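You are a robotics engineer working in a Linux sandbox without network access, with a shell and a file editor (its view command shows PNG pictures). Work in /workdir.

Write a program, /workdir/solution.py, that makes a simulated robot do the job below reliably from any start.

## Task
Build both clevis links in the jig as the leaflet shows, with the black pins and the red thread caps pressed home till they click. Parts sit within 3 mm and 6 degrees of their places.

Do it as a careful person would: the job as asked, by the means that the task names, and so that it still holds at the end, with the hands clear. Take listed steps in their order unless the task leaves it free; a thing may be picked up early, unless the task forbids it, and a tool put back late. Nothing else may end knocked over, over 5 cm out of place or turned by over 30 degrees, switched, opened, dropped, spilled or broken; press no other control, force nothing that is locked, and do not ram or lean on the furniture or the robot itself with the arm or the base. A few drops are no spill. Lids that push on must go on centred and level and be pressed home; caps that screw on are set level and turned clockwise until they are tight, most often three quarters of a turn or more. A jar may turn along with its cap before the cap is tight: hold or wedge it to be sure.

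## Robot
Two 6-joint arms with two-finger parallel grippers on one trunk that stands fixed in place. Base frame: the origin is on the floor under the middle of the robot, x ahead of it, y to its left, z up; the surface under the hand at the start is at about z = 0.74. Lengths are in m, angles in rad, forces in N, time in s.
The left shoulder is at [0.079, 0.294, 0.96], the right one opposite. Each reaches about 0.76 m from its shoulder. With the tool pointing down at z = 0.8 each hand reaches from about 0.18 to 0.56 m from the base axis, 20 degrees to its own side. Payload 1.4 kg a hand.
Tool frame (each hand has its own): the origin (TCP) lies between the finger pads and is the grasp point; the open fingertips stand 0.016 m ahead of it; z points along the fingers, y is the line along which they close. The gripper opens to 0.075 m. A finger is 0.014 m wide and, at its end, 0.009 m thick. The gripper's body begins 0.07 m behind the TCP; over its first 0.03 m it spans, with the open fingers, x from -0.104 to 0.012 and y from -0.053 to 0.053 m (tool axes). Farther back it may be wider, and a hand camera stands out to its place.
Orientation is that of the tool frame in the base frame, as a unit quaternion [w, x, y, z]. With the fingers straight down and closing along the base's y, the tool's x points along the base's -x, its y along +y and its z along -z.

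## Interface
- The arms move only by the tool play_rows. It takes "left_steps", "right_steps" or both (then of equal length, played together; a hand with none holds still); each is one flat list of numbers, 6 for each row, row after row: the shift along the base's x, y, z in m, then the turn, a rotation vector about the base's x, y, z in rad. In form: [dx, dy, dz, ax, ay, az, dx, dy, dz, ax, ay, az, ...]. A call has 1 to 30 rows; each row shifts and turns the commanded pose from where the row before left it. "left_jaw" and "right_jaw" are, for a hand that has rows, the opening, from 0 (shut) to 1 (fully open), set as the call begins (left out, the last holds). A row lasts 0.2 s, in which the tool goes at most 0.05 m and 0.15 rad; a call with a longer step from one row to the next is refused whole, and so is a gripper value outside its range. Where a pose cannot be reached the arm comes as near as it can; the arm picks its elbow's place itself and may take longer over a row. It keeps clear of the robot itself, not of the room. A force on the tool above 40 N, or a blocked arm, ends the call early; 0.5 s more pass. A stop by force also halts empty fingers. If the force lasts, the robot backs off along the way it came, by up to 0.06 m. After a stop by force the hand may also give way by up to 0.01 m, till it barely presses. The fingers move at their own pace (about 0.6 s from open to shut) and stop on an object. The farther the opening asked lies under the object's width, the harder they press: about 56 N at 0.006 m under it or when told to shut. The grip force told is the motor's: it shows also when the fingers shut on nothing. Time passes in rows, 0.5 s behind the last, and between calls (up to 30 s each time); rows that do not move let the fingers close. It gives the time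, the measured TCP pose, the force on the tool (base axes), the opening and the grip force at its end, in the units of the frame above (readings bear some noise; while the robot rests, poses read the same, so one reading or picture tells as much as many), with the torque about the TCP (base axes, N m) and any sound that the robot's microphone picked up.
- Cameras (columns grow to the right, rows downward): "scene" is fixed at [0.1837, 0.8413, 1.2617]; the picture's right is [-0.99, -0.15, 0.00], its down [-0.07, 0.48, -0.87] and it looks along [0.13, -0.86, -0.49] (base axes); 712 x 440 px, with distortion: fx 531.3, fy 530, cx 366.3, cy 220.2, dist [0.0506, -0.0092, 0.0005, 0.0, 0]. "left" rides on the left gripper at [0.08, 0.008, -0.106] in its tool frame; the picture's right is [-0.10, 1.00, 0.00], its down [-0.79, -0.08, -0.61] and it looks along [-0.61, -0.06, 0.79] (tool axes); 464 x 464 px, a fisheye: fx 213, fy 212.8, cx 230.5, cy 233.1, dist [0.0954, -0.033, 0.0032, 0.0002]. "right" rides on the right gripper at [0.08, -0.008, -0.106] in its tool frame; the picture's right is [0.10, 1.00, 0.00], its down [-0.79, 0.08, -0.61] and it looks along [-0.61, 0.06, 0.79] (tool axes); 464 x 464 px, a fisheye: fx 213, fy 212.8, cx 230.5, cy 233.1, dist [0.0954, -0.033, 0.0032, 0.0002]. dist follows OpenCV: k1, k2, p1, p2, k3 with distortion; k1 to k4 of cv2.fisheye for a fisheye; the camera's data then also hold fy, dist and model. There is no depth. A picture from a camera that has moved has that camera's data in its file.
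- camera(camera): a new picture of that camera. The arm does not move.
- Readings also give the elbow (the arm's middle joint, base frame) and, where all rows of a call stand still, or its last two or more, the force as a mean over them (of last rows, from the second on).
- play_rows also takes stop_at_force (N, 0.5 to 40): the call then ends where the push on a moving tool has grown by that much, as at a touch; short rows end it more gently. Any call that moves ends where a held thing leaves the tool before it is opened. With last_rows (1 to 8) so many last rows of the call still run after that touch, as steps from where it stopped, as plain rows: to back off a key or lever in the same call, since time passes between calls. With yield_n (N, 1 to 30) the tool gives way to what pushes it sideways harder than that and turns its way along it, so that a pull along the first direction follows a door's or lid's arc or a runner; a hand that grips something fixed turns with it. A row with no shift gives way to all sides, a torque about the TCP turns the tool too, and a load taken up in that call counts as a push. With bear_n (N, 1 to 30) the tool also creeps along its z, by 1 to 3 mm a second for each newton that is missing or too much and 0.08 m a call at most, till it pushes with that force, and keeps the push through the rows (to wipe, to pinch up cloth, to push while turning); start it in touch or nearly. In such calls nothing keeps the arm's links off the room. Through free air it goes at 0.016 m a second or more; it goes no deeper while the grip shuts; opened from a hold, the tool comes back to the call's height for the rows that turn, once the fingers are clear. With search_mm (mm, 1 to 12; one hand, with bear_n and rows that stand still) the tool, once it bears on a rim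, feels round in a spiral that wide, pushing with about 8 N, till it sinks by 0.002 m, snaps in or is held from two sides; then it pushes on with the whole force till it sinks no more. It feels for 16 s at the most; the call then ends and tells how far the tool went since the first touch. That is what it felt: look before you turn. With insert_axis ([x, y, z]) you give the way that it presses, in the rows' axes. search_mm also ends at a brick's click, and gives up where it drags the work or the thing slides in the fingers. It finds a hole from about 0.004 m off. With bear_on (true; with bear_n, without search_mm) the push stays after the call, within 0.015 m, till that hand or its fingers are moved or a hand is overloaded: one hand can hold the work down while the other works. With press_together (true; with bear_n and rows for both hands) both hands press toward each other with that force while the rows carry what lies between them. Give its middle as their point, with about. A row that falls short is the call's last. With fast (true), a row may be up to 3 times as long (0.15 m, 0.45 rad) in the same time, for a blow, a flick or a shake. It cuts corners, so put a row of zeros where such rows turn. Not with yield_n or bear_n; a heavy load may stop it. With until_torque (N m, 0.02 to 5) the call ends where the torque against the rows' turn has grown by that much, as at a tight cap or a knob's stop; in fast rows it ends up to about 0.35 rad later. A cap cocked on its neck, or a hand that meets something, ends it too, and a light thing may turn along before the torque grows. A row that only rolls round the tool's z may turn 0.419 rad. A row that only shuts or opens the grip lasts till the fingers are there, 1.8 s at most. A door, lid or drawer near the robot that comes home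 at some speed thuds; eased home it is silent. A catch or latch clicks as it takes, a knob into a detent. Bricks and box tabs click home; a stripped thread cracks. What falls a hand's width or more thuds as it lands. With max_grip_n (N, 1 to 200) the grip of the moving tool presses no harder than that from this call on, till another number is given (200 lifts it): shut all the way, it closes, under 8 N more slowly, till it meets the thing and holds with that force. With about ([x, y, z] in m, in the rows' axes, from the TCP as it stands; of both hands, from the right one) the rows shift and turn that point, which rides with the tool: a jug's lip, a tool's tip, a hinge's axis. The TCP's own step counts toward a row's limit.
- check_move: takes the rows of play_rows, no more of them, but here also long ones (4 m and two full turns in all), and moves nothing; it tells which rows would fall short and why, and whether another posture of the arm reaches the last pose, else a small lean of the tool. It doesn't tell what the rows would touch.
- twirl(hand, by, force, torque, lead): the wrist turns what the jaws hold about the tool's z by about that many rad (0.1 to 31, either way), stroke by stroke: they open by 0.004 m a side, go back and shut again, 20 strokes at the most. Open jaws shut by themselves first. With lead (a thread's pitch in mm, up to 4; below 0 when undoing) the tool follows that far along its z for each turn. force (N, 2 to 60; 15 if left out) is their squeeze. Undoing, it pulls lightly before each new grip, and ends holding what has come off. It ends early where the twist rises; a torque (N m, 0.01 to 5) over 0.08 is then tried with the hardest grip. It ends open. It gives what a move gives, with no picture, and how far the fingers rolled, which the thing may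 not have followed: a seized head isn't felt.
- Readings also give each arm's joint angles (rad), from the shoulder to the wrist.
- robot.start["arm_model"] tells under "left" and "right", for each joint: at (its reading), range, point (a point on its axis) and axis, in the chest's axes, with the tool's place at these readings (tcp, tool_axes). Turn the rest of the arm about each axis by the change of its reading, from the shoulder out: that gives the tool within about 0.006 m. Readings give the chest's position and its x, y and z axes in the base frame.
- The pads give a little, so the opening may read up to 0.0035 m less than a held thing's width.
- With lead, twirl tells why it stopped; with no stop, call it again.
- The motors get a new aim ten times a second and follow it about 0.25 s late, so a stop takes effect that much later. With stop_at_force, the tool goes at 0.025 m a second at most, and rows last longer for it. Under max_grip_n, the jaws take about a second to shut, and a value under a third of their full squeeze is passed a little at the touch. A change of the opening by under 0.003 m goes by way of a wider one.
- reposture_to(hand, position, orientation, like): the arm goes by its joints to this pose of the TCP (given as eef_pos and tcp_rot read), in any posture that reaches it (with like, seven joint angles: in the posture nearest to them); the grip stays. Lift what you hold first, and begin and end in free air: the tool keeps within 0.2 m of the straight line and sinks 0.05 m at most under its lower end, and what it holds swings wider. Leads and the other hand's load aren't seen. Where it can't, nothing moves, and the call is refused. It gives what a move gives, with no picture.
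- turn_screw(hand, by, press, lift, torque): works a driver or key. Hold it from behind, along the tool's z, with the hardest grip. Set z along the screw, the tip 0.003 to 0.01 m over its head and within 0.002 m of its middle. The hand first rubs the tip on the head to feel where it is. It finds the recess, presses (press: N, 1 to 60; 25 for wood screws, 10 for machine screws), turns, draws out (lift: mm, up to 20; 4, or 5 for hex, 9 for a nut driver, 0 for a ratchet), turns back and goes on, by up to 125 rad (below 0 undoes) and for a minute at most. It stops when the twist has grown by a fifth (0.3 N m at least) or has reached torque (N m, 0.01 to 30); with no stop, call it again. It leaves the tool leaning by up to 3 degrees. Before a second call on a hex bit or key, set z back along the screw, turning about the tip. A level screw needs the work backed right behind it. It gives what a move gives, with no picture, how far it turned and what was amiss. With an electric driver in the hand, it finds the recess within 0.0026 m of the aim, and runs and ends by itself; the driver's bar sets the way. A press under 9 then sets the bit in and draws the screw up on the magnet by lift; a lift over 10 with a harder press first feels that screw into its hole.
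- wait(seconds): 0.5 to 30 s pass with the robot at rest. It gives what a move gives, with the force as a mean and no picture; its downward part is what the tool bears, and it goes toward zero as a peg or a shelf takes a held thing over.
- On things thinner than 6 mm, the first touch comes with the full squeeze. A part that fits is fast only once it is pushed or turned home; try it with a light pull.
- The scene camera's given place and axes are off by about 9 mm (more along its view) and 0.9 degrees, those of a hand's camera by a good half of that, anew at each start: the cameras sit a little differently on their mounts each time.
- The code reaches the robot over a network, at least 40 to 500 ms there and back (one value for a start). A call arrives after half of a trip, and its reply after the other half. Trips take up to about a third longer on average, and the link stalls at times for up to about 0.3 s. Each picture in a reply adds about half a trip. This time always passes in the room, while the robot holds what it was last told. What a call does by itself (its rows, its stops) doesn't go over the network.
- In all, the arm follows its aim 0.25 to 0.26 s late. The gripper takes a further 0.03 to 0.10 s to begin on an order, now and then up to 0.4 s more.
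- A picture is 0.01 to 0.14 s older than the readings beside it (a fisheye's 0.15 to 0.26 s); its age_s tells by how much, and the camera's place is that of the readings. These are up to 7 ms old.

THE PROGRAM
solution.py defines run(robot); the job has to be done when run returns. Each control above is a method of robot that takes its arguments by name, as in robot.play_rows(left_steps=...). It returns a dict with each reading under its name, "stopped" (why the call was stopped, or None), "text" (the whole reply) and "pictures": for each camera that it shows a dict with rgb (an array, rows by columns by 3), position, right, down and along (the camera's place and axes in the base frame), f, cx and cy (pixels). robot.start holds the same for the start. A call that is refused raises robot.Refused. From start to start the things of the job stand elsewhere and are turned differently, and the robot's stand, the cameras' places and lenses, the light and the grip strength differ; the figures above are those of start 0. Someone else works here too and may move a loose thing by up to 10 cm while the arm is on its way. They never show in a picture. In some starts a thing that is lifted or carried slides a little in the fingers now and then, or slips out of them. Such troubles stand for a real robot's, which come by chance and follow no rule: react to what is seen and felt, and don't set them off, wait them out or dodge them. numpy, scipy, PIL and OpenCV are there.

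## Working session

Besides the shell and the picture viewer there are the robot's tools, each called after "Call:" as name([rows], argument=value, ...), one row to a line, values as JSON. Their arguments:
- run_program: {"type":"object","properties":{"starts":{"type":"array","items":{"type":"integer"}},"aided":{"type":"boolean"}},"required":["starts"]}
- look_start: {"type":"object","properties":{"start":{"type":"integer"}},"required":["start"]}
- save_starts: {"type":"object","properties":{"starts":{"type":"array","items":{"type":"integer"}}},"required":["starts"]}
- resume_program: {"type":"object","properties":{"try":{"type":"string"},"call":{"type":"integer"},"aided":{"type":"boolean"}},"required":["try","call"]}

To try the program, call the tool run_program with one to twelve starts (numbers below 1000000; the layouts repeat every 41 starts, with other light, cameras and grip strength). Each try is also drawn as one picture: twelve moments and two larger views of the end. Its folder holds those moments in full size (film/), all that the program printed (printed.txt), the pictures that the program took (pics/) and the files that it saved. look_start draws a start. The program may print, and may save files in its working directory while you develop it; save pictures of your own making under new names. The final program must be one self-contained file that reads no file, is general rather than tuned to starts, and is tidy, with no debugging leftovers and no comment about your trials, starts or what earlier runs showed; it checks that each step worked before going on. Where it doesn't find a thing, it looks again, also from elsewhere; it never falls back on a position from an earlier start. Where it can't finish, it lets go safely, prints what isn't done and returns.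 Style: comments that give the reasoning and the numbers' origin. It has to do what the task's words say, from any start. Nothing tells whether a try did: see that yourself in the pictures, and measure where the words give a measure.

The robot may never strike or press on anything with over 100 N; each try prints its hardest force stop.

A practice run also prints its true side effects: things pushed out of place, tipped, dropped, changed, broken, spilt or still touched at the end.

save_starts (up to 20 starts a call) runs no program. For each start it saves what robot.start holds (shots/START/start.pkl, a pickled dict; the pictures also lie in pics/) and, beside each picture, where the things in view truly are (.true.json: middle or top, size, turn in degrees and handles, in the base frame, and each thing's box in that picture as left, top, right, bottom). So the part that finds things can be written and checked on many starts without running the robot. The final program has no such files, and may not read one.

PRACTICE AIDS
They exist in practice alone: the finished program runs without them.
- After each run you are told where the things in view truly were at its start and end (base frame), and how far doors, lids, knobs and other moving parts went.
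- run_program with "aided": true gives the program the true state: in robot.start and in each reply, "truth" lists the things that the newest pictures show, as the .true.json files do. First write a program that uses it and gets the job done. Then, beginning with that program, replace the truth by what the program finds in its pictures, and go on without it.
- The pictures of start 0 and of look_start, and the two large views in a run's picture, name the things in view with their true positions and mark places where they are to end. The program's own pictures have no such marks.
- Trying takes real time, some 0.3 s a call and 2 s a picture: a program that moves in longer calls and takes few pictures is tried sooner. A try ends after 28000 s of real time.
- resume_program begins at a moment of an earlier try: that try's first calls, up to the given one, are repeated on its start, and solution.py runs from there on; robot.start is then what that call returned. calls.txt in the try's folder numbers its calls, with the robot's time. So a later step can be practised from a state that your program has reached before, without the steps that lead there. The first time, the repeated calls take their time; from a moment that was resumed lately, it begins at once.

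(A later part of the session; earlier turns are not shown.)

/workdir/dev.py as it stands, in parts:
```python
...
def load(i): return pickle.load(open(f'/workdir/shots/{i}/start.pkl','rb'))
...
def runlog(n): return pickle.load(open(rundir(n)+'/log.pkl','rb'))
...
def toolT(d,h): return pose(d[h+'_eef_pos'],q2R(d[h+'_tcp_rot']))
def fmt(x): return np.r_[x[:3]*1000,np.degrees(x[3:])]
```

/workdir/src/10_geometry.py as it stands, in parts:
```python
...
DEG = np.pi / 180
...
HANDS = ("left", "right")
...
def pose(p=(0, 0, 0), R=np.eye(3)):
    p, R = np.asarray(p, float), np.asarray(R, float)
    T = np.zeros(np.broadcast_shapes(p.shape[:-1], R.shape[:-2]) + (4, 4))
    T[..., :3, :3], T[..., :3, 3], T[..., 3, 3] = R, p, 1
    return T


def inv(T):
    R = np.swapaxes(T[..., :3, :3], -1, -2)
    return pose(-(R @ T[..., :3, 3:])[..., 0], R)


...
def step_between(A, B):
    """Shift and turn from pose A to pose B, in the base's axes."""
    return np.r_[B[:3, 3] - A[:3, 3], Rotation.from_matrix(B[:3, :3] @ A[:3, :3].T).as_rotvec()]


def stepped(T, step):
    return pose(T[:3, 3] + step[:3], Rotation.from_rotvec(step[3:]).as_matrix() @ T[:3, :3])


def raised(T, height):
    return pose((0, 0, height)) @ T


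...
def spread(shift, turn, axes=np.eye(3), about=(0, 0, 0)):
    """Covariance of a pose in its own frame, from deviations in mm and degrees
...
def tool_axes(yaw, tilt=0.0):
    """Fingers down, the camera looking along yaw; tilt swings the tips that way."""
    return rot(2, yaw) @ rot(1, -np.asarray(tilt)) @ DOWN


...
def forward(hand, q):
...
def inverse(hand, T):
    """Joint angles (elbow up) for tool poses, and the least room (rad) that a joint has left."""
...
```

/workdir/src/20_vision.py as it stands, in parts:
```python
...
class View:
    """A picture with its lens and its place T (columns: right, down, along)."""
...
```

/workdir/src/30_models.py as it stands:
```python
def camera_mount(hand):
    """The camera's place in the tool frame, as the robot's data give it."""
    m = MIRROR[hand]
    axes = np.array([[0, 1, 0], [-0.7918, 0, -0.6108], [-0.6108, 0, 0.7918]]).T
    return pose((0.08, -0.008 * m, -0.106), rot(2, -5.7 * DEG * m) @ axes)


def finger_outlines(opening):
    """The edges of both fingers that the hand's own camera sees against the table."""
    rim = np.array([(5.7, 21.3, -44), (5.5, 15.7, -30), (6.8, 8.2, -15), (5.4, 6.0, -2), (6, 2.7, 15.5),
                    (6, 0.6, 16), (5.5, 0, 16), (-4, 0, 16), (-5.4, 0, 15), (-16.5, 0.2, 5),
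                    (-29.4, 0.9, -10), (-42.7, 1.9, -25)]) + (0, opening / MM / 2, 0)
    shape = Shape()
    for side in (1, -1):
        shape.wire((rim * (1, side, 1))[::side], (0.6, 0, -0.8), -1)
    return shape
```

View /workdir/v/a.png

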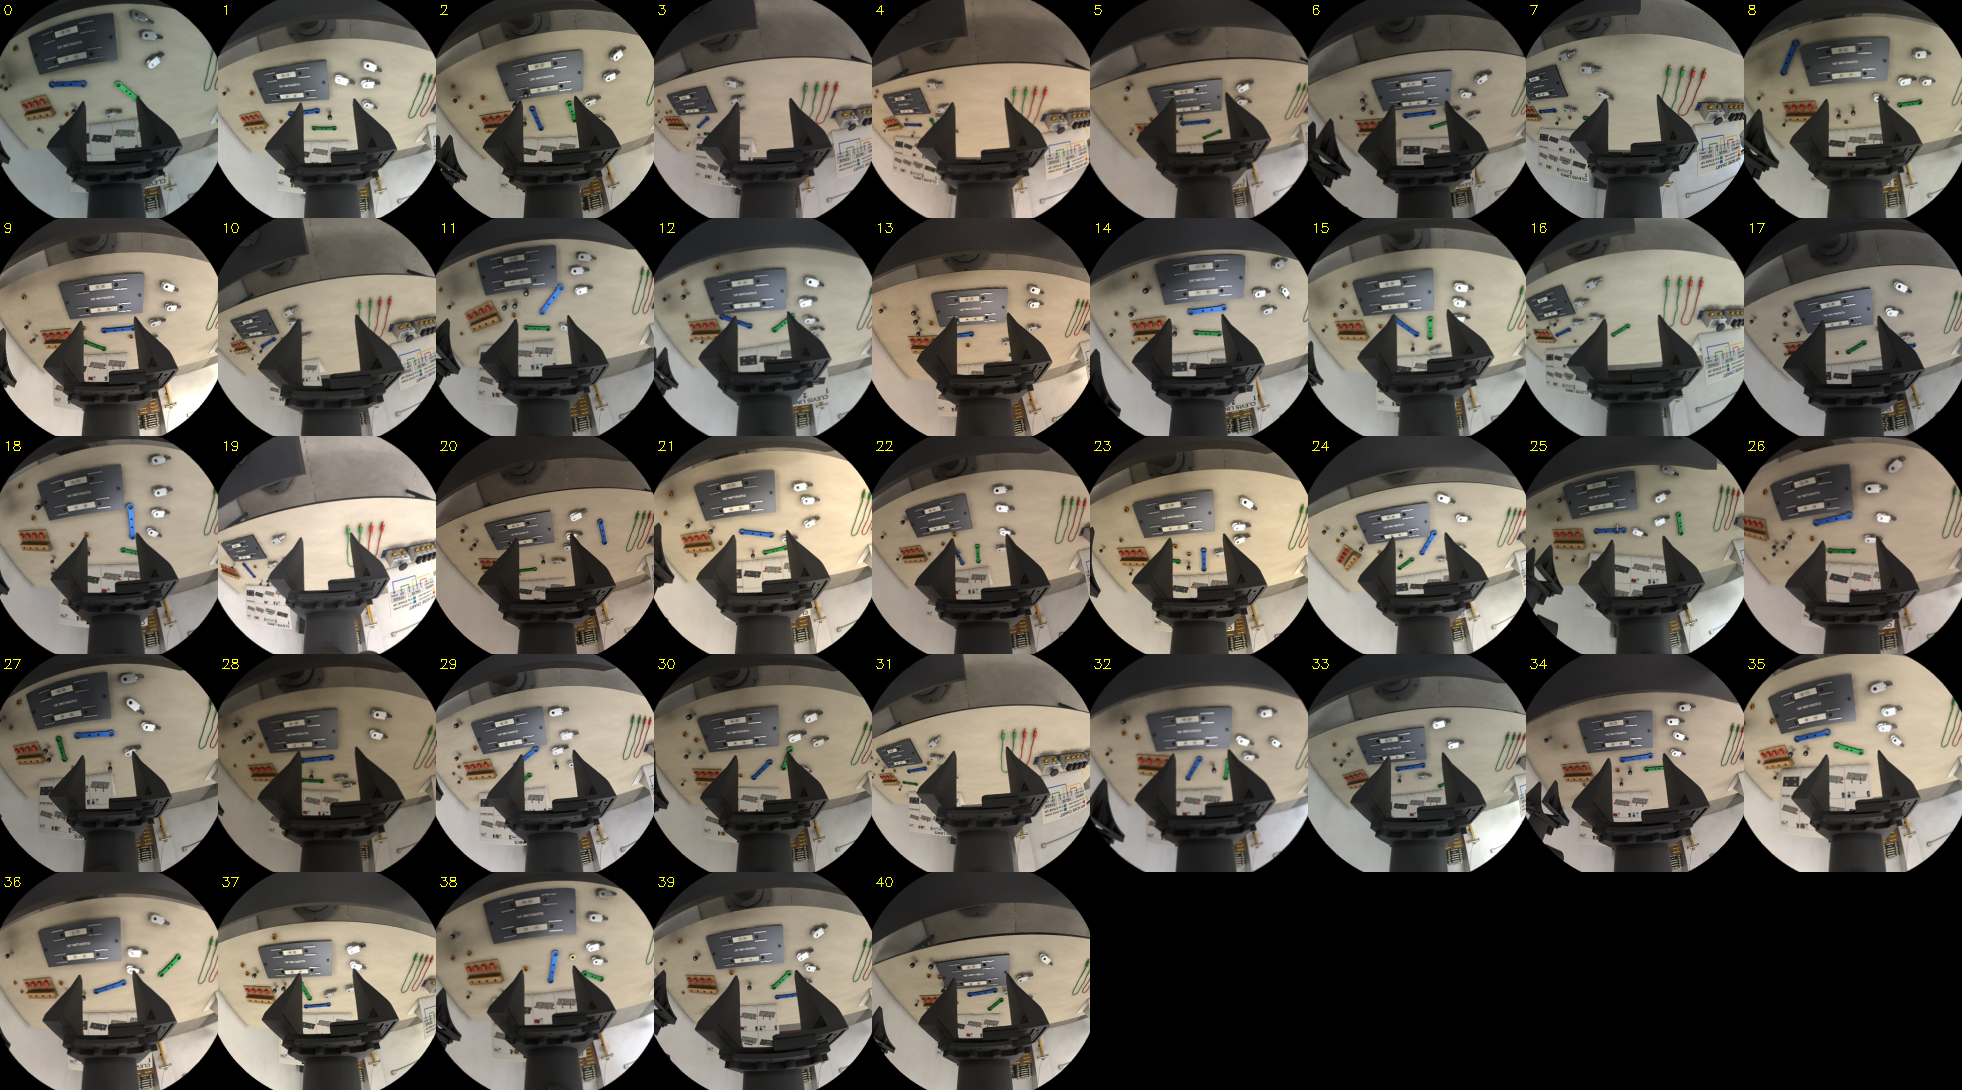

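```bash
cd /workdir && cat exp/t4.py && cat exp/t6.py && python3 exp/t4.py | tail -30 && python3 -c "
exec(open('dev.py').read())
L=runlog(6)
D=[d for d in L if 'pic' in d]
print({k:v for k,v in D[0]['pic'].items() if k!='rgb'}); print(L[0]['text'])
"
```

```text
from ba import *
L=runlog(6);D=[d for d in L if 'pic' in d and 'jig' in d['tag']]
V=[View(d['pic']) for d in D]
p,Ts=pickle.load(open('/workdir/exp/Ts4.pkl','rb'))
def q2R(q): return Rot.from_quat([q[1],q[2],q[3],q[0]]).as_matrix()
def frames(h,q):
    sg=SIDE[h];hd=sg*q[0];a=np.array([q[1],q[1]+q[2]-.2402,q[1]+q[2]+q[3]]);e=np.array([np.cos(hd),np.sin(hd),0]);n=np.array([-e[1],e[0],0]);z=np.array([0,0,1.])
    P=[np.array([.06,-sg*.3,.96])];P.append(P[0]+.02*e)
    for l,b in zip([.264,.2522,.074],a): P.append(P[-1]+l*(np.sin(b)*e+np.cos(b)*z))
    p,R=fk(h,q);a6=sg*(np.cos(a[2])*e-np.sin(a[2])*z)
    P.append(P[-1]);A=[sg*z,n,n,n,a6,sg*R[:,2]]
    return np.array(P),np.array(A),p,R
def grav(h,q):
    P,A,p,R=frames(h,q);com=[(P[1]+P[2])/2,(P[2]+P[3])/2,P[3],P[4],p+R@[-.04,0,-.10]];m=[1.3,1.0,.45,.4,.7]
    return np.array([0]+[sum(np.cross(c-P[j],[0,0,-9.81*w])@A[j] for c,w in list(zip(com,m))[j-1:]) for j in range(1,6)])
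def NOM(h):
    sg=SIDE[h];a=np.radians(5.7)*sg
    return pose([.08,-sg*.008,-.106],rot(2,-a)@np.array([[0,1,0],[-.7918,0,-.6108],[-.6108,0,.7918]]).T)
obs=[]
for d,v,T in zip(D,V,Ts):
    h=d['cam'];Tt=pose(d[h+'_eef_pos'],q2R(d[h+'_tcp_rot']));C=inv(Tt)@v.T
    C0=NOM(h);print(h[0],(v.T[:3,3]-(Tt@C0)[:3,3])*1000,np.degrees(untwist(inv(C0)@C)[3:]),d[h+'_eef_pos']);C=C0
    q=np.delete(d[h+'_joint angles'],2)
    i=[k for k,x in enumerate(L) if x is d][0];qp=np.delete(L[max(i-2,0)][h+'_joint angles'],2)
    obs.append((h,q,Tt,C,T,grav(h,q),np.sign(q-qp)))
def res(x,mode,show=False):
    TJ=pose([x[0],x[1],.75+x[3]*.001],rot(2,x[2]));out=[]
    for h,q,Tt,C,T,g,sg in obs:
        y=x[4:34] if h=='left' else x[34:]
        dq=y[:6]*.015+(mode>0)*y[12:18]*g*np.array([1,.003,.003,.01,.01,.01])+(mode>1)*y[18:24]*.005*np.tanh(g/.1)+(mode>2)*y[24:30]*.005*sg
        Tr=pose(*fk(h,q+dq))@inv(pose(*fk(h,q)))@Tt
        Tc=Tr@C@twist(y[6:12]*[.003,.003,.003,.006,.006,.006])
        e=untwist(inv(Tc@inv(C))@TJ@inv(T)@inv(C));out.append(e/[.0005,.0005,.0005,.002,.002,.002])
        if show: print(h[0],e[:3]*1000,np.degrees(e[3:]))
    return np.r_[np.concatenate(out),x[3:]]
for mode in range(4):
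    x=np.zeros(64);x[:3]=.347,0,-.02
    s=least_squares(res,x,args=(mode,));r=s.fun[:6*len(obs)].reshape(-1,6);print(mode,np.sqrt((r**2).mean(0))*[.5,.5,.5,.115,.115,.115],s.x[:4]*[1000,1000,57.3,1]);print(s.x[4:].reshape(2,-1)[:,:12+6*mode])

exec(open('/workdir/dev.py').read())
X=[];ims=[]
t=time.time()
for i in range(46):
    s=load(i)
    for h in HANDS:
        v=View(s['pictures'][h]);v.T=camera_mount(h)
        S=finger_outlines(s[h+'_gripper_width'])
        f=fit(v,S,np.eye(4),spread(3.5,.4,about=v.T[:3,3]),trials=3000)
        x=fmt(step_between(v.T,inv(f.T)@v.T));X.append(np.r_[x,f.match,f.support,np.sqrt(np.diag(f.cov))[:3]*1000])
X=np.array(X);print(time.time()-t);print(X[:12]);print(np.sort(X[:,6])[:20])
for k in (0,1): print(X[k::2].mean(0),X[k::2].std(0))
l [-0.32 -0.87 -0.22] [-0.22  0.05 -0.12] [0.35, 0.0207, 0.8021]
l [-0.4  -0.9   0.25] [-0.09 -0.02 -0.04] [0.3501, 0.0802, 0.789]
l [-0.46 -0.5   0.04] [-0.15  0.01 -0.09] [0.3404, -0.0404, 0.8024]
l [-0.88 -0.49 -0.22] [-0.11  0.08 -0.  ] [0.3504, -0.0304, 0.8318]
l [ 0.48 -0.62  0.65] [-0.18  0.09 -0.19] [0.3489, 0.0805, 0.8292]
l [ 0.44 -0.23  0.01] [ 0.01  0.06 -0.08] [0.3488, 0.0807, 0.8096]
l [-0.17 -0.58 -0.12] [-0.1  -0.03 -0.09] [0.351, 0.0795, 0.8496]
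l [ 0.68 -0.31 -0.16] [-0.14 -0.05 -0.22] [0.3489, 0.0999, 0.8715]
r [ 1.52 -0.27 -0.33] [-0.05 -0.1   0.16] [0.3505, 0.0202, 0.9013]
r [ 1.74 -0.13 -0.53] [-0.11 -0.15  0.11] [0.3779, 0.0005, 0.8124]
r [ 1.11  0.01 -0.57] [-0.05 -0.2   0.05] [0.3594, -0.0034, 0.7965]
r [ 1.18 -0.03 -0.43] [-0.03 -0.08  0.14] [0.3387, 0.0281, 0.796]
r [ 0.74 -0.01 -0.34] [ 0.07 -0.18  0.15] [0.3392, 0.0603, 0.7966]
r [ 0.49 -0.23 -0.64] [ 0.02 -0.11  0.19] [0.3401, 0.0295, 0.8219]
r [ 1.21 -0.22 -0.45] [-0.11 -0.05  0.07] [0.3393, 0.0003, 0.8378]
r [ 1.95 -0.6  -0.25] [-0.07 -0.1   0.12] [0.3401, 0.0011, 0.8205]
0 [0.58 0.72 0.82 0.09 0.17 0.2 ] [338.47  -5.94  -1.15   0.96]
[[ 0.41  0.29  0.94 -1.02 -1.18  0.26 -0.67 -0.61 -1.18 -1.03 -0.36 -0.21]
 [-0.86 -0.04  1.31  1.72  1.32 -0.41  1.98  2.21 -0.15  0.88  0.24 -0.65]]
1 [0.48 0.72 0.8  0.1  0.12 0.19] [338.21  -5.86  -1.13   0.63]
[[ 0.43 -0.34  0.57 -0.74 -1.2   0.29 -0.67 -1.07 -0.68 -1.09 -0.29 -0.19 -0.    0.19  0.34  1.14  1.33  0.  ]
 [-0.83 -0.46  0.81  1.85  1.3  -0.41  2.    1.95  0.16  0.84  0.19 -0.68 -0.    0.14  0.49  0.7   0.79 -0.  ]]
2 [0.47 0.7  0.81 0.09 0.12 0.19] [338.08  -5.77  -1.15   0.55]
[[ 0.42 -0.42  0.3  -0.69 -1.22  0.27 -0.67 -1.16 -0.56 -1.11 -0.24 -0.15 -0.    0.21  0.62  0.42  0.29  0.    0.   -0.14  0.1   0.56  0.54  0.01]
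 [-0.8  -0.48  0.76  1.9   1.28 -0.38  2.    1.87  0.24  0.9   0.16 -0.69  0.    0.16  0.44  0.2   0.12 -0.   -0.   -0.16  0.25  0.55  0.61 -0.02]]
3 [0.39 0.51 0.77 0.1  0.11 0.16] [339.03  -6.02  -1.08   0.74]
[[ 0.39 -0.11  0.17 -0.62 -1.22  0.29 -0.66 -1.05 -0.67 -1.09 -0.21 -0.16 -0.    0.14  0.48  0.56  0.32  0.    0.   -0.04  0.05  0.52  0.5   0.01 -0.27  0.06  0.07
   0.14 -0.01 -0.01]
 [-0.93 -0.41  0.62  1.77  1.3  -0.56  2.    2.2   0.02  0.92  0.17 -0.77 -0.    0.21  0.56  0.26  0.12 -0.    0.   -0.14  0.21  0.35  0.5  -0.02 -0.42 -0.2  -0.08
   0.07 -0.2  -0.11]]
{'position': array([0.27, 0.11, 1.01]), 'right': array([0.1, 1. , 0. ]), 'down': array([ 0.79, -0.08,  0.61]), 'along': array([ 0.61, -0.06, -0.79]), 'f': 213.0, 'cx': 230.5, 'cy': 233.1, 'fy': 212.8, 'dist': array([ 0.1 , -0.03,  0.  ,  0.  ]), 'model': 'fisheye', 'age_s': 0.172}
time: 1.7
left_eef_pos: [0.3492, 0.1025, 0.899]
left_tcp_rot: [-0.001, 0.0, 1.0, 0.002]
left_force: [-1.3, 0.8, 0.3]
left_moment: [-0.03, 0.01, 0.0]
left_gripper_width: 0.0752
left_grasp_force: 0.0
left_joint angles: [0.536, 0.48, 0.0, 1.55, 1.115, 1.573, 0.536]
left_elbow: [0.1838, 0.2285, 1.1933]
right_eef_pos: [0.2555, -0.4696, 0.9872]
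right_tcp_rot: [-0.001, 0.0, 1.0, -0.005]
right_force: [0.1, 0.2, 0.1]
right_moment: [0.01, -0.03, 0.0]
right_gripper_width: 0.0747
right_grasp_force: 0.0
right_joint angles: [-0.611, 0.075, 0.0, 1.719, 1.342, 1.581, -0.611]
right_elbow: [0.0904, -0.3255, 1.222]
left joints allow a turn about the tool's z of: [2.618, -1.571]
chest position: [0.0002, -0.0001, 0.96]
chest axes: [[1.0, 0.0, 0.0], [0.0, 1.0, 0.0], [0.0, 0.0, 1.0]]
```

```bash
cd /workdir && cat > exp/t7.py <<'E'
exec(open('/workdir/dev.py').read())
for i in list(range(14))+[41,42]:
    s=load(i)
    for h in HANDS:
        v=View(s['pictures'][h]);C=inv(toolT(s,h))@v.T;v.T=C
        S=finger_outlines(s[h+'_gripper_width'])
        f=fit(v,S,np.eye(4),spread(5,.4,about=v.T[:3,3]),trials=3000)
        print(i,h[0],fmt(step_between(camera_mount(h),C)),fmt(step_between(v.T,inv(f.T)@v.T)),round(f.match,2))
np.set_printoptions(precision=7);print({k:v for k,v in s['pictures']['left'].items() if k!='rgb'})
E
python3 exp/t7.py
```

```text
0 l [-0.1  -0.44 -0.05  0.01 -0.09 -0.15] [-0.72 -3.1   1.27 -0.17  0.25  0.1 ] 0.92
0 r [-1.12 -0.75  0.11 -0.04 -0.09  0.09] [-3.2  -2.03  0.58  0.05  0.27 -0.2 ] 0.96
1 l [-0.19 -0.97  0.09  0.03 -0.13 -0.01] [ 3.2  -0.42  1.53  0.   -0.1  -0.05] 0.97
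1 r [-1.39  0.15  0.83  0.11 -0.17  0.12] [-4.4   6.99 -3.19 -0.04  0.58  0.  ] 0.98
2 l [-0.14 -0.63 -0.01 -0.   -0.1   0.01] [-1.81 -3.75  2.71  0.36  0.08  0.04] 0.94
2 r [-1.69 -0.23  0.48  0.05 -0.15  0.16] [ 3.01  1.98  0.1  -0.22  0.44  0.01] 0.97
3 l [-1.1  -0.73  0.08 -0.1  -0.08 -0.12] [ 2.43 -1.13 -0.45  0.51  0.4  -0.4 ] 0.99
3 r [-1.09  1.22  0.23 -0.06 -0.14  0.05] [ 1.1  -0.82  5.35 -0.31  0.38  0.43] 0.97
4 l [-0.9  -0.52 -0.01 -0.05 -0.1  -0.13] [ 2.6   1.57 -0.05 -0.19  0.1  -0.14] 1.0
4 r [-0.2   1.16  0.34 -0.03 -0.18  0.05] [-0.73  1.7   2.7  -0.11  0.26 -0.17] 0.97
5 l [ 1.52 -0.7   1.74  0.   -0.04 -0.15] [-6.43 -1.82 -6.19  0.03  0.34  0.27] 0.95
5 r [-1.01  1.11  0.34  0.   -0.06  0.1 ] [-9.36  6.11 11.89 -0.21  0.13 -0.3 ] 0.98
6 l [-0.06 -0.52  0.26 -0.05 -0.03 -0.18] [ 4.29 -3.08  3.17  0.19  0.2   0.35] 0.97
6 r [-1.7  -0.66  0.42 -0.06 -0.04  0.07] [-3.98  7.88 -0.66  0.31  0.4  -0.3 ] 0.97
7 l [-0.36  0.07  0.08 -0.06 -0.09 -0.18] [-1.25  4.52 -5.08  0.6   0.23 -0.19] 0.99
7 r [-0.09 -0.64  0.48 -0.03 -0.13  0.08] [-1.    3.58  0.42 -0.34  0.39 -0.02] 0.94
8 l [-0.66  0.03  0.    0.02 -0.09 -0.11] [-1.14 -1.38 -2.28  0.37  0.3  -0.67] 0.97
8 r [ 0.55  0.25  0.25 -0.02 -0.06  0.08] [-2.07  5.07  1.76 -0.27  0.46  0.07] 0.97
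9 l [-0.65  0.56 -0.08  0.08 -0.15 -0.18] [ 1.28  0.85  3.21  0.36  0.33 -0.07] 0.95
9 r [ 0.91  0.15  0.01  0.11 -0.1   0.05] [-5.51  2.52  7.66  0.18  0.16  0.14] 0.98
10 l [-0.51 -0.19 -0.14  0.04 -0.03 -0.2 ] [-4.68 -1.35  9.32  0.43 -0.04 -0.06] 1.0
10 r [-0.1  -0.72  0.15  0.06 -0.03  0.04] [-5.02  1.63 -0.55 -0.28 -0.45  0.19] 1.0
11 l [-0.62 -0.73  0.04  0.13  0.   -0.07] [ 1.32  4.58 -1.83  0.14  0.31 -0.4 ] 0.99
11 r [-1.6   0.62  0.17 -0.02 -0.04  0.17] [-10.21  -0.75  12.99   0.08   0.44   0.37] 0.97
12 l [-0.99 -0.01  0.1   0.09 -0.14 -0.14] [-2.36 -0.24 -4.6  -0.32  0.34 -0.27] 0.96
12 r [ 0.24  1.14  0.13  0.07 -0.18  0.09] [-8.13  1.32 12.34 -0.24  0.2  -0.  ] 0.99
13 l [-0.89  0.29  0.35  0.13 -0.12 -0.23] [-2.63 -1.5  -1.8   0.15  0.42 -0.06] 0.96
13 r [ 0.76 -0.    0.11 -0.01 -0.09 -0.05] [-10.8    4.55   4.55   0.44  -0.25  -0.33] 0.98
41 l [ 0.03 -0.2   0.11  0.04 -0.18 -0.11] [-1.66 -1.9   2.42  0.43  0.21 -0.12] 0.99
41 r [-0.82 -0.54  0.09  0.04 -0.09  0.1 ] [ 7.85 -3.56 -6.26  0.05  0.43  0.23] 0.95
42 l [-0.51 -0.65  0.1   0.08 -0.04 -0.25] [ 1.73 -1.43  0.72  0.14  0.08 -0.  ] 0.99
42 r [-1.29  0.34  0.03  0.05 -0.14 -0.02] [-5.88  1.08  5.84 -0.22  0.43  0.2 ] 0.98
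{'position': array([0.2221, 0.1512, 1.0696]), 'right': array([0.097 , 0.9953, 0.001 ]), 'down': array([ 0.7852, -0.0772,  0.6145]), 'along': array([ 0.6117, -0.0588, -0.7889]), 'f': 213.0, 'cx': 230.5, 'cy': 233.1, 'fy': 212.8, 'dist': array([ 0.0954, -0.033 ,  0.0032,  0.0002]), 'model': 'fisheye', 'age_s': 0.187}
```

```bash
cd /workdir && python3 - <<'E'
import pickle,sys
sys.path.insert(0,'exp')
p,Ts=pickle.load(open('exp/Ts4.pkl','rb'));print({k:round(float(v),2) for k,v in p.items()})
E
cat exp/e3.py; cat exp/e2.py | head -40; cat runs/005_start1/printed.txt | head -70
```

```text
{'W': 70.24, 'L': 138.21, 't': 11.14, 'xb': 40.0, 'xg': -40.0, 'hb': 60.0, 'hg': 48.0, 'pb': 16.0, 'pg': 9.0, 'se': 13.48, 'sw': 8.89, 'sh': 6.53, 'pr': 3.77, 'ph1': 12.67, 'pr2': 1.87, 'ph2': 15.4, 'hr': 6.1, 'r0': 12.89, 'r1': 16.3, 'ra': -7.68, 'rb': 33.69, 'rh': 3.91}
def run(robot):
    b=B(robot)
    try:
        def view(h,p,y,t,r=0,tag='jig',jaw=None):
            if b.move(h,p,ori(y,t,r),still=2,jaw=jaw): b.pic(h,tag)
        for h,p in (('left',[.33,.42,.83]),('right',[.36,-.36,.83])):
            b.move(h,[p[0],p[1],.96],ori(0,0))
            for j in (1,.8,.6,.4,.25,.12,0):
                view(h,p,0,-25,tag='fin',jaw=j)
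            b.move(h,[p[0],p[1],.96],ori(0,0),jaw=1)
        b.move('right',[.36,-.20,.96],ori(90,0))
        b.move('left',[.36,.0,.92],ori(0,0),jaw=.3)
        view('right',[.36,-.13,.97],90,0,tag='other')
        view('right',[.36,-.09,.97],90,0,tag='other')
        b.move('right',[.36,-.20,.97],ori(90,0))
        b.move('left',[.36,.0,.92],ori(-90,0),jaw=.3)
        view('right',[.36,-.17,.98],90,0,tag='other')
        b.move('right',[.36,-.25,.97],ori(90,0))
        b.move('left',[.36,.0,.92],ori(0,0),jaw=.3)
        view('right',[.36,-.09,.99],90,0,tag='other')
        b.pic('scene')
    finally:
        b.save()
def run(robot):
    b=B(robot)
    try:
        def view(h,p,y,t,r=0,tag='jig'):
            if b.move(h,p,ori(y,t,r),still=1): b.pic(h,tag)
        h='left'
        view(h,[.35,.10,.90],0,0)
        view(h,[.40,.05,.83],0,0); b.pic(h,'again')
        view(h,[.38,.06,.80],-20,-15)
        view(h,[.33,.06,.79],0,10)
        view(h,[.40,.08,.79],0,20)
        view(h,[.35,.00,.80],-40,20)
        view(h,[.35,.02,.80],-90,0)
        view(h,[.35,.08,.79],-90,15)
        view(h,[.34,-.04,.80],-90,20)
        view(h,[.35,-.03,.83],-130,0)
        view(h,[.35,.08,.83],-60,0)
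        view(h,[.35,.08,.81],50,0)
        view(h,[.35,.08,.85],0,30)
        view(h,[.35,.10,.87],0,0)
        b.move(h,[.35,.10,.80])
        for i in range(8): b.rel(h,[.0005,0,0]); b.show(h,'+x')
        for i in range(8): b.rel(h,[-.0005,0,0]); b.show(h,'-x')
        for i in range(5): b.rel(h,[0,.0005,0]); b.show(h,'+y')
        for i in range(5): b.rel(h,[0,-.0005,0]); b.show(h,'-y')
        for i in range(3): b.rel(h,[0,0,0],still=4); b.show(h,'0')
        b.move(h,[.35,.2,.87])
        view(h,[.33,.25,.82],0,0,tag='fork')
        view(h,[.36,.26,.80],-30,-20,tag='fork')
        view(h,[.36,.26,.80],-90,0,tag='fork')
        view(h,[.36,.24,.80],-90,30,tag='fork')
        view(h,[.36,.24,.86],0,0,tag='fork')
        view(h,[.36,.30,.80],80,25,tag='fork')
        view(h,[.38,.30,.79],0,30,tag='fork')
        b.move(h,[.35,.42,.87],ori(0,0),jaw=0)
        b.move(h,[.35,.42,.79]); b.show(h,'above')
        b.rel(h,[0,0,-.06],step=.004,stop_at_force=5); b.show(h,'touch'); b.pic(h,'touch')
        for i in range(2): b.rel(h,[0,0,0],still=2); b.show(h,'0')
        for i in range(6): b.rel(h,[0,0,-.002]); b.show(h,'down')
        b.rel(h,[0,0,.03]); b.show(h,'up')
time: 2.0
left_eef_pos: [0.3492, 0.1019, 0.8988]
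left_tcp_rot: [-0.001, -0.001, 1.0, 0.002]
left_force: [-1.2, 0.7, 0.3]
left_mean force: [-3.53, 2.27, -0.69]
left_moment: [0.0, 0.04, 0.01]
left_gripper_width: 0.0752
left_grasp_force: 0.0
left_joint angles: [0.538, 0.482, 0.0, 1.548, 1.115, 1.573, 0.538]
left_elbow: [0.1823, 0.2276, 1.1943]
right_eef_pos: [0.2555, -0.4696, 0.9872]
right_tcp_rot: [-0.001, 0.0, 1.0, -0.005]
right_force: [0.3, -0.9, 0.0]
right_mean force: [0.1, 0.16, 0.07]
right_moment: [0.02, 0.01, 0.04]
right_gripper_width: 0.0747
right_grasp_force: 0.0
right_joint angles: [-0.611, 0.075, 0.0, 1.719, 1.342, 1.581, -0.611]
right_elbow: [0.0904, -0.3255, 1.222]
left joints allow a turn about the tool's z of: [2.618, -1.571]
chest position: [0.0002, -0.0001, 0.96]
chest axes: [[1.0, 0.0, 0.0], [0.0, 1.0, 0.0], [0.0, 0.0, 1.0]]
dict_keys(['stopped', 'text', 'time', 'left_eef_pos', 'left_tcp_rot', 'left_force', 'left_mean force', 'left_moment', 'left_gripper_width', 'left_grasp_force', 'left_joint angles', 'left_elbow', 'right_eef_pos', 'right_tcp_rot', 'right_force', 'right_mean force', 'right_moment', 'right_gripper_width', 'right_grasp_force', 'right_joint angles', 'right_elbow', "left joints allow a turn about the tool's z of", 'chest position', 'chest axes', 'truth', 'pictures']) <class 'dict'> <class 'dict'> dict_keys([])
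['stopped', 'text', 'taken', 'truth', 'pictures'] taken
```

```bash
cd /workdir && cat > exp/e4.py <<'E'
import pickle
np.set_printoptions(precision=2,suppress=True,linewidth=170)
def q2R(q): return Rotation.from_quat([q[1],q[2],q[3],q[0]]).as_matrix()
def fmt(x): return np.r_[x[:3]*1000,np.degrees(x[3:])]
def run(robot):
    h='left'; S={'r':robot.start}; out={}
    rd=lambda h='left':pose(S['r'][h+'_eef_pos'],q2R(S['r'][h+'_tcp_rot']))
    aim={k:rd(k) for k in HANDS}
    def play(Ts,still=0,h='left'):
        rows=[]
        for T in Ts:
            s=step_between(aim[h],T);n=int(max(1,np.ceil(np.linalg.norm(s[:3])/.03),np.ceil(np.linalg.norm(s[3:])/.12)))
            rows+=[s/n]*n;aim[h]=T
        rows+=[np.zeros(6)]*still
        for i in range(0,len(rows),30): S['r']=robot.play_rows(**{h+'_steps':np.concatenate(rows[i:i+30]).tolist()})
    play([pose((.25,-.47,.98),tool_axes(0))],h='right')
    rng=np.random.default_rng(0)
    T0=pose((.36,.06,.81),tool_axes(-.6,.2))
    play([raised(T0,.08)])
    # reading against camera
    for k in range(5):
        T=stepped(T0,np.r_[rng.normal(size=3)*.01,0,0,0]);play([T],still=k%3);a=rd()
        v=View(robot.camera(camera=h)['pictures'][h]);c=v.T@inv(camera_mount(h))
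        S['r']=robot.wait(seconds=.5);b=rd();j=forward(h,np.delete(S['r'][h+'_joint angles'],2))
        print('cam',k%3,fmt(step_between(T,a)),fmt(step_between(a,b))[:3],fmt(step_between(b,c)),fmt(step_between(b,j))[:3])
    band=np.array([4,7,8,8,5,4])*1e-3
    def shake(T,amps):
        q=inverse(h,T)[0];return [forward(h,q+a*band*[1,1,-1,1,1,1]) for a in amps]+[T]
    def come(T,a,n):
        q=inverse(h,T)[0];return [forward(h,q+a*(1-i/n)*band*[1,-1,-1,1,1,1]) for i in range(n)]+[T]
    methods={'plain':lambda T:[T],'come3':lambda T:come(T,3,1),'come4_4':lambda T:come(T,4,4),'come3_8':lambda T:come(T,3,8),
      'shake6':lambda T:shake(T,[3,-2.5,2,-1.5,1,-.5]),'shake12':lambda T:shake(T,[(-1)**i*(2.4-i*.17) for i in range(12)]),
      'shake2x':lambda T:shake(T,np.repeat([2,-1.6,1.3,-1,.8,-.6,.4],2))}
    for name,m in methods.items():
        E=[];Q=[]
        for k in range(9):
            T=stepped(T0,np.r_[rng.normal(size=3)*.0015,rng.normal(size=3)*.005]);play(m(T),still=1)
            E.append(fmt(step_between(T,rd())));Q.append((inverse(h,rd())[0]-inverse(h,T)[0])*1000)
        out[name]=E
        print(name,np.mean(E,0),np.std(E,0),np.mean(Q,0),np.std(Q,0))
    play([raised(T0,.1)])
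    play([pose((.3,.3,.95),tool_axes(0))])
    for y in (.3,.1,.45):
      for yaw,tilt in((0,0),(0,-25),(-90,0)):
        for x in (.26,.22,.18,.14):
            T=pose((x,y,.76),tool_axes(yaw*DEG,tilt*DEG))
            r=robot.check_move(left_steps=step_between(aim[h],T).tolist());print(x,y,yaw,tilt,round(float(inverse(h,T)[1]),2),r['text'][:230].replace('\n','|'))
    print(r.keys())
E
cat src/10_geometry.py src/20_vision.py src/30_models.py exp/e4.py > solution.py
```

```text
(no output)
```

Call:
run_program(starts=[1], aided=true)

```text
start 1: the program ran to its end; ended at 198 s after 118 calls; force stops 0; side effects: none; picture: runs/008_start1/film.png
truly, at the start (base frame, m): blue link bar middle [0.475, 0.024, 0.745], turned -85.0 degrees; bronze bush middle [0.612, -0.25, 0.745], turned -166.0 degrees; steel clevis fork middle [0.299, 0.286, 0.752], turned 72.0 degrees; bronze bush middle [0.525, -0.101, 0.745], turned -157.0 degrees; steel clevis fork middle [0.356, 0.288, 0.752], turned 93.0 degrees; green link bar middle [0.579, 0.103, 0.745], turned -93.0 degrees; bronze bush middle [0.618, -0.351, 0.745], turned -81.0 degrees; steel clevis fork middle [0.344, 0.196, 0.752], turned 72.0 degrees; bronze bush middle [0.359, -0.189, 0.745], turned 129.0 degrees; steel clevis fork middle [0.451, 0.301, 0.752], turned 66.0 degrees; black lock pin middle [0.563, -0.037, 0.761], turned -90.0 degrees; red thread cap middle [0.484, -0.228, 0.754], turned -83.0 degrees; black lock pin middle [0.482, 0.136, 0.761], turned 117.0 degrees; red thread cap middle [0.49, -0.268, 0.754], turned -83.0 degrees; black lock pin middle [0.609, -0.112, 0.761], turned -37.0 degrees; red thread cap middle [0.495, -0.308, 0.754], turned -83.0 degrees
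truly, at the end (base frame, m): blue link bar middle [0.475, 0.024, 0.745], turned -85.0 degrees; bronze bush middle [0.612, -0.25, 0.745], turned -166.0 degrees; steel clevis fork middle [0.299, 0.286, 0.752], turned 72.0 degrees; bronze bush middle [0.525, -0.101, 0.745], turned -157.0 degrees; steel clevis fork middle [0.356, 0.288, 0.752], turned 93.0 degrees; green link bar middle [0.579, 0.103, 0.745], turned -93.0 degrees; bronze bush middle [0.618, -0.351, 0.745], turned -81.0 degrees; steel clevis fork middle [0.344, 0.196, 0.752], turned 72.0 degrees; bronze bush middle [0.359, -0.189, 0.745], turned 129.0 degrees; steel clevis fork middle [0.451, 0.301, 0.752], turned 66.0 degrees; black lock pin middle [0.563, -0.037, 0.761], turned -90.0 degrees; red thread cap middle [0.484, -0.228, 0.754], turned -83.0 degrees; black lock pin middle [0.482, 0.136, 0.761], turned 117.0 degrees; red thread cap middle [0.49, -0.268, 0.754], turned -83.0 degrees; black lock pin middle [0.609, -0.112, 0.761], turned -37.0 degrees; red thread cap middle [0.495, -0.308, 0.754], turned -83.0 degrees
lear posture reaches the last pose from here)
0.26 0.1 0 -25 0.61 every row is in reach
0.22 0.1 0 -25 0.72 every row is in reach
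0.18 0.1 0 -25 0.82 every row is in reach
0.14 0.1 0 -25 0.81 left hand would fall short: row 1 (row 1: the arm would meet the robot's body; short by 0.073 m and 0.105 rad; no clear posture reaches the last pose from here; it does with the tool turned by [0.0, 0.524, 0.0] rad about the base 
0.26 0.1 -90 0 0.9 every row is in reach
0.22 0.1 -90 0 0.79 left hand would fall short: row 1 (row 1: the arm would meet the robot's body; short by 0.036 m and 0.192 rad; no clear posture reaches the last pose from here; it does with the tool turned by [0.0, 0.262, 0.0] rad about the base 
0.18 0.1 -90 0 0.71 left hand would fall short: row 1 (row 1: the arm would meet the robot's body; short by 0.103 m and 0.541 rad; no clear posture reaches the last pose from here)
0.14 0.1 -90 0 0.64 left hand would fall short: row 1 (row 1: the arm would meet the robot's body; short by 0.144 m and 0.716 rad; no clear posture reaches the last pose from here)
0.26 0.45 0 0 0.77 every row is in reach
0.22 0.45 0 0 0.62 every row is in reach
0.18 0.45 0 0 0.49 every row is in reach
0.14 0.45 0 0 0.38 left hand would fall short: row 1 (row 1: the arm would meet the robot's body; short by 0.064 m and 0.0 rad; no clear posture reaches the last pose from here)
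0.26 0.45 0 -25 0.65 every row is in reach
0.22 0.45 0 -25 0.76 every row is in reach
0.18 0.45 0 -25 0.83 every row is in reach
0.14 0.45 0 -25 0.67 left hand would fall short: row 1 (row 1: the arm would meet the robot's body; short by 0.067 m and 0.105 rad; no clear posture reaches the last pose from here; it does with the tool turned by [0.0, 0.524, 0.0] rad about the base 
0.26 0.45 -90 0 0.0 every row is in reach
0.22 0.45 -90 0 -0.1 left hand would fall short: row 1 (row 1: the arm would meet the robot's body; short by 0.032 m and 0.192 rad; no clear posture reaches the last pose from here; it does with the tool turned by [0.0, 0.262, 0.0] rad about the base 
0.18 0.45 -90 0 -0.24 left hand would fall short: row 1 (row 1: the arm would meet the robot's body; short by 0.092 m and 0.541 rad; no clear posture reaches the last pose from here)
0.14 0.45 -90 0 -0.44 left hand would fall short: row 1 (row 1: the arm would meet the robot's body; short by 0.13 m and 0.716 rad; no clear posture reaches the last pose from here)
dict_keys(['stopped', 'text', 'left hand would fall short', 'truth', 'pictures'])
```

```bash
cd /workdir && cut -c1-200 runs/008_start1/printed.txt | head -32
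```

```text
cam 0 [ 0.84 -0.28  3.5  -0.31 -0.33  0.23] [0.1 0.2 0.1] [ 0.26 -1.22  0.2  -0.11 -0.06  0.12] [ 0.34 -0.04  0.41]
cam 1 [-1.55  1.46  2.28 -0.04  0.06  0.01] [ 0.  -0.1  0. ] [ 0.31 -0.86  0.18 -0.15 -0.1   0.14] [ 0.74 -0.34  0.58]
cam 2 [ 0.46 -0.47  3.64 -0.23 -0.48  0.25] [ 0.   0.  -0.1] [ 0.22 -0.99  0.12 -0.12 -0.2   0.02] [ 0.38 -0.18  0.46]
cam 0 [ 0.45 -0.07 -0.31 -0.04  0.06  0.01] [-0.1  0.  -0.1] [ 0.11 -0.95  0.23 -0.22 -0.09  0.07] [-0.3   0.02 -0.44]
cam 1 [-0.75  0.79 -1.64  0.17  0.36  0.01] [0.  0.  0.1] [-0.1  -1.05  0.19 -0.21 -0.09  0.12] [0.2  0.17 0.23]
plain [-0.46  0.2  -0.4   0.08  0.   -0.15] [1.05 0.65 1.52 0.2  0.26 0.11] [ 0.88 -0.05  1.95 -0.98  0.73 -1.93] [1.11 4.44 4.16 3.98 1.33 1.76]
come3 [ 0.84 -1.44  1.57 -0.11 -0.33  0.  ] [0.52 0.48 1.08 0.16 0.15 0.12] [ 2.47 -2.35 -3.21 -0.06  2.62  2.01] [1.98 2.53 4.18 5.43 2.64 2.84]
come4_4 [ 0.36 -1.46  1.34 -0.01 -0.31  0.06] [0.53 0.48 0.65 0.13 0.07 0.17] [ 3.71 -2.17 -2.51  0.32  4.1   3.96] [1.88 1.8  2.13 1.92 2.39 3.51]
come3_8 [-0.05 -2.64  2.42 -0.08 -0.56  0.1 ] [0.83 0.9  0.84 0.12 0.19 0.09] [ 7.47 -6.   -0.97 -1.39  6.87  7.93] [3.6  2.74 3.55 3.55 3.21 2.98]
shake6 [-1.33 -2.01  0.97  0.1  -0.25  0.02] [0.36 0.8  0.34 0.13 0.08 0.06] [ 7.84 -2.86  0.31  0.42  5.64  7.3 ] [1.38 1.71 3.48 3.01 1.76 1.94]
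shake12 [-1.45 -2.29  1.31  0.22 -0.27 -0.  ] [0.52 0.45 0.62 0.11 0.04 0.05] [ 9.41 -2.43 -1.99  3.33  7.63  7.99] [1.33 1.61 4.17 3.97 1.41 0.78]
shake2x [-1.31 -2.75  1.2   0.21 -0.27  0.02] [0.28 0.38 0.56 0.11 0.07 0.11] [10.03 -0.97 -3.92  3.76  7.74  8.98] [1.   1.74 1.99 2.35 2.07 1.79]
0.26 0.3 0 0 0.58 every row is in reach
0.22 0.3 0 0 0.42 every row is in reach
0.18 0.3 0 0 0.26 left hand would fall short: row 1 (row 1: the arm would meet the robot's body; short by 0.094 m and 0.0 rad; no clear posture reaches the last pose from here; it does with the tool t
0.14 0.3 0 0 0.11 left hand would fall short: row 1 (row 1: the arm would meet the robot's body; short by 0.137 m and 0.0 rad; no clear posture reaches the last pose from here)
0.26 0.3 0 -25 0.7 every row is in reach
0.22 0.3 0 -25 0.8 every row is in reach
0.18 0.3 0 -25 0.64 every row is in reach
0.14 0.3 0 -25 0.47 left hand would fall short: row 1 (row 1: the arm would meet the robot's body; short by 0.084 m and 0.14 rad; no clear posture reaches the last pose from here; it does with the too
0.26 0.3 -90 0 0.42 every row is in reach
0.22 0.3 -90 0 0.27 left hand would fall short: row 1 (row 1: the arm would meet the robot's body; short by 0.026 m and 0.192 rad; no clear posture reaches the last pose from here; it does with the to
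0.18 0.3 -90 0 0.12 left hand would fall short: row 1 (row 1: the arm would meet the robot's body; short by 0.077 m and 0.541 rad; no clear posture reaches the last pose from here)
0.14 0.3 -90 0 -0.01 left hand would fall short: row 1 (row 1: the arm would meet the robot's body; short by 0.111 m and 0.716 rad; no clear posture reaches the last pose from here)
0.26 0.1 0 0 0.9 every row is in reach
0.22 0.1 0 0 0.77 every row is in reach
0.18 0.1 0 0 0.65 every row is in reach
0.14 0.1 0 0 0.55 left hand would fall short: row 1 (row 1: the arm would meet the robot's body; short by 0.07 m and 0.0 rad; no clear posture reaches the last pose from here)
0.26 0.1 0 -25 0.61 every row is in reach
0.22 0.1 0 -25 0.72 every row is in reach
0.18 0.1 0 -25 0.82 every row is in reach
0.14 0.1 0 -25 0.81 left hand would fall short: row 1 (row 1: the arm would meet the robot's body; short by 0.073 m and 0.105 rad; no clear posture reaches the last pose from here; it does with the to
```

```bash
cd /workdir && sed -n '18,22p;45,48p' runs/008_start1/calls.txt | cut -c1-600; python3 - <<'E'
exec(open('dev.py').read())
L=runlog(6)
for d in L:
    if d['tag'].startswith('move_left'):
        p,R=d['cmd']['left'];T=pose(p,R)
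        print(round(d['time']),((inverse('left',toolT(d,'left'))[0]-inverse('left',T)[0])*1000).round(0),end=' | ')
E
```

```text
18 20.6 s play_rows
19 21.9 s play_rows
20 23.1 s play_rows
21 24.4 s play_rows
22 25.7 s play_rows
45 65.6 s play_rows
46 68.5 s play_rows
47 71.4 s play_rows
48 74.3 s play_rows
2 [-3. -3.  9. -2.  2. -3.] | 4 [-3. -3.  4.  1.  1.  1.] | 7 [ -3. -17.  23. -15.   2.   4.] | 10 [-4.  2.  2. -2. -5.  0.] | 12 [ 4. -6.  9. -3.  1.  4.] | 15 [-1. -4. -2.  3.  7.  2.] | 18 [-4. -9.  7. -1. -6. -1.] | 20 [ 1.  2.  1. -3.  3. -1.] | 23 [ 1. -7.  3. -2.  4.  2.] | 26 [-2. -8.  6. -7. -6.  3.] | 30 [ 2.  1.  3.  0.  1. -5.] | 34 [ 1.  2. -2.  6.  2. -7.] | 38 [-2.  6. -7.  4. -2.  3.] | 41 [ 3. -5.  2.  3.  3. -1.] | 43 [ 2. -8. -8.  9.  1. -2.] | 44 [  0. -10.  -5.   9.   1.  -2.] | 45 [ 2. -7. -5. 10.  1. -0.] | 46 [ 3. -8. -3.  9.  1.  1.] | 47 [ 2. -4. -2.  7.  2.  0.] | 48 [ 3. -4. -2.  8.  2.  1.] | 49 [ 4. -6.  0.  7.  2.  2.] | 50 [ 4. -5. -1.  5.  3.  2.] | 51 [ 1. -7.  2.  4.  3. -1.] | 52 [ 1. -6.  0.  4.  1. -1.] | 53 [ 1. -5. -0.  2.  2. -1.] | 54 [-0. -3. -3.  5.  1. -2.] | 56 [-1. -1. -6.  6.  1. -3.] | 57 [ 0.  0. -8.  7.  3. -2.] | 58 [ 0.  4. -6.  8.  1. -4.] | 59 [-0.  5. -8.  9.  1. -4.] | 60 [-1.  4. -2.  6.  2. -3.] | 61 [-0.  5. -2.  6.  2. -2.] | 62 [ 1.  5. -4.  7.  2. -1.] | 63 [ 2.  6. -5.  8.  2.  0.] | 64 [ 2.  7. -7.  8.  2. -0.] | 65 [ 2.  7. -5.  6.  2. -0.] | 66 [ 2.  6. -3.  5.  2.  0.] | 67 [ 1.  5. -1.  4.  2. -3.] | 68 [-0.  5. -1.  4.  2. -4.] | 70 [-1.  4.  0.  4.  2. -5.] | 71 [-1.  2.  2.  4.  2. -3.] | 72 [-1.  2.  2.  4.  2. -3.] | 74 [-0.  1.  4.  2.  3. -4.] | 76 [-0.  1.  3.  2.  3. -2.] | 78 [ 2.  3. -5.  3.  4.  0.] | 80 [ 1. -4. -2.  8.  8.  1.] | 83 [ -2. -13.  15.  -9.  -2.  -1.] | 86 [-1.  2. -2.  4.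  0. -1.] | 89 [-4. -8.  1.  1.  0. -2.] | 93 [-3. -3. -0.  3.  0. -3.] | 98 [-1. -6. -4. 12. -6. -3.] | 102 [  1. -10.  -1.   9.   1.   1.] | 104 [-2. -2.  1.  3.  1. -2.] | 106 [-2. -8.  0.  2. -0. -2.] | 109 [ -2. -75. -10.  80.   1.  -0.] | 111 [ 1.  1.  0. -0. -2. -1.] | 112 [ 1.  1.  0. -0. -2. -1.] | 113 [ 1. -4. -1.  6. -2. -1.] | 114 [  1. -10.  -0.  10.   0.  -1.] | 116 [  1. -15.  -1.  16.   0.  -1.] | 117 [  1. -20.  -2.  22.   0.  -1.] | 118 [  2. -25.  -3.  28.   0.  -0.] | 119 [  1. -30.  -4.  34.   0.  -1.] | 120 [ 0.  8.  5. -4. -1.  0.] | 123 [  2.  48.  14. -67.   1.  -0.] | 124 [  2.  26.  13. -28.  -0.  -0.] | 126 [  3.  11.  38. -33.  -0.   5.] | 193 [  1.   3.  40. -31.  -4.  -2.] | 195 [ -1.  -6.  41. -28.   0.   3.] | 198 [  1.   1.  38. -32.   3.   3.] | 203 [  0.   6.  33. -38.   1.  -2.] | 
```

```bash
cd /workdir && cat > exp/e5.py <<'E'
import pickle
np.set_printoptions(precision=2,suppress=True,linewidth=170)
def q2R(q): return Rotation.from_quat([q[1],q[2],q[3],q[0]]).as_matrix()
def fmt(x): return np.r_[x[:3]*1000,np.degrees(x[3:])]
def run(robot):
    h='left'; S={'r':robot.start}; out={}
    rd=lambda h='left':pose(S['r'][h+'_eef_pos'],q2R(S['r'][h+'_tcp_rot']))
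    aim={k:rd(k) for k in HANDS}
    def play(Ts,still=0,h='left'):
        rows=[]
        for T in Ts:
            s=step_between(aim[h],T);n=int(max(1,np.ceil(np.linalg.norm(s[:3])/.03),np.ceil(np.linalg.norm(s[3:])/.12)))
            for i in range(n):
                r=(step_between(aim[h],T)/(n-i)).round(4);rows.append(r);aim[h]=stepped(aim[h],r)
        rows+=[np.zeros(6)]*still
        for i in range(0,len(rows),30): S['r']=robot.play_rows(**{h+'_steps':np.concatenate(rows[i:i+30]).tolist()})
    play([pose((.25,-.47,.98),tool_axes(0))],h='right')
    rng=np.random.default_rng(0)
    T0=pose((.36,.06,.81),tool_axes(-.6,.2))
    play([raised(T0,.08)])
    band=np.array([4,7,8,8,5,4])*1e-3
    Q=lambda T:inverse(h,T)[0]
    sg=np.array([1,1,-1,1,1,1])
    def shake(T,amps): return [forward(h,Q(T)+a*band*sg) for a in amps]+[T]
    def report(name,E,J): print(name,np.mean(E,0),np.std(E,0),np.mean(J,0).round(1),np.std(J,0).round(1))
    methods={'shake6':lambda T:shake(T,[3,-2.5,2,-1.5,1,-.5]),
      'shake2x':lambda T:shake(T,np.repeat([2,-1.6,1.3,-1,.8,-.6,.4],2)),'shake12':lambda T:shake(T,[(-1)**i*(2.4-i*.17) for i in range(12)])}
    for name,m in methods.items():
        E=[];J=[]
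        for k in range(10):
            T=stepped(T0,np.r_[rng.normal(size=3)*.0015,rng.normal(size=3)*.005]);play(m(T))
            E.append(fmt(step_between(T,rd())));J.append((Q(rd())-Q(T))*1000)
        report(name,E,J)
    def ramp(T,d,n,f): return [forward(h,Q(raised(T,-d*(i+1)/n))+f(i,Q(raised(T,-.01))-Q(T))) for i in range(n)]
    methods={'plain':lambda T,d:ramp(T,d,4,lambda i,dq:0),
      'ff':lambda T,d:ramp(T,d,4,lambda i,dq:band*.6*np.clip(dq/.003,-1,1)),
      'fast':lambda T,d:ramp(T,d,1,lambda i,dq:0),
      'dith1':lambda T,d:ramp(T,d,8,lambda i,dq:band*sg*(-1)**i)+[raised(T,-d)],
      'dith1.5':lambda T,d:ramp(T,d,8,lambda i,dq:1.5*band*sg*(-1)**i)+shake(raised(T,-d),[1,-.5])}
    for name,m in methods.items():
        E=[];J=[]
        for k in range(9):
            T=stepped(T0,np.r_[rng.normal(size=3)*.0015,rng.normal(size=3)*.005]);play(shake(T,np.repeat([2,-1.6,1.3,-1,.8,-.6,.4],2)))
            a=rd();d=(.004,.007,.012)[k%3];play(m(T,d))
            E.append(fmt(step_between(raised(a,-d),rd())));J.append((Q(rd())-Q(raised(a,-d)))*1000)
        report(name,E,J)
    # one joint at a time
    for j in range(6):
        play(shake(T0,np.repeat([2,-1.6,1.3,-1,.8,-.6,.4],2)));q0=Q(T0);L=[]
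        for c in (3,6,9,12,15,18,12,6,3,0,-3,-6):
            play([forward(h,q0+np.eye(6)[j]*c*1e-3)]);L.append((Q(rd())-q0)[j]*1000)
        print(j,np.round(L,1))
E
cat src/10_geometry.py src/20_vision.py src/30_models.py exp/e5.py > solution.py
```

```text
(no output)
```

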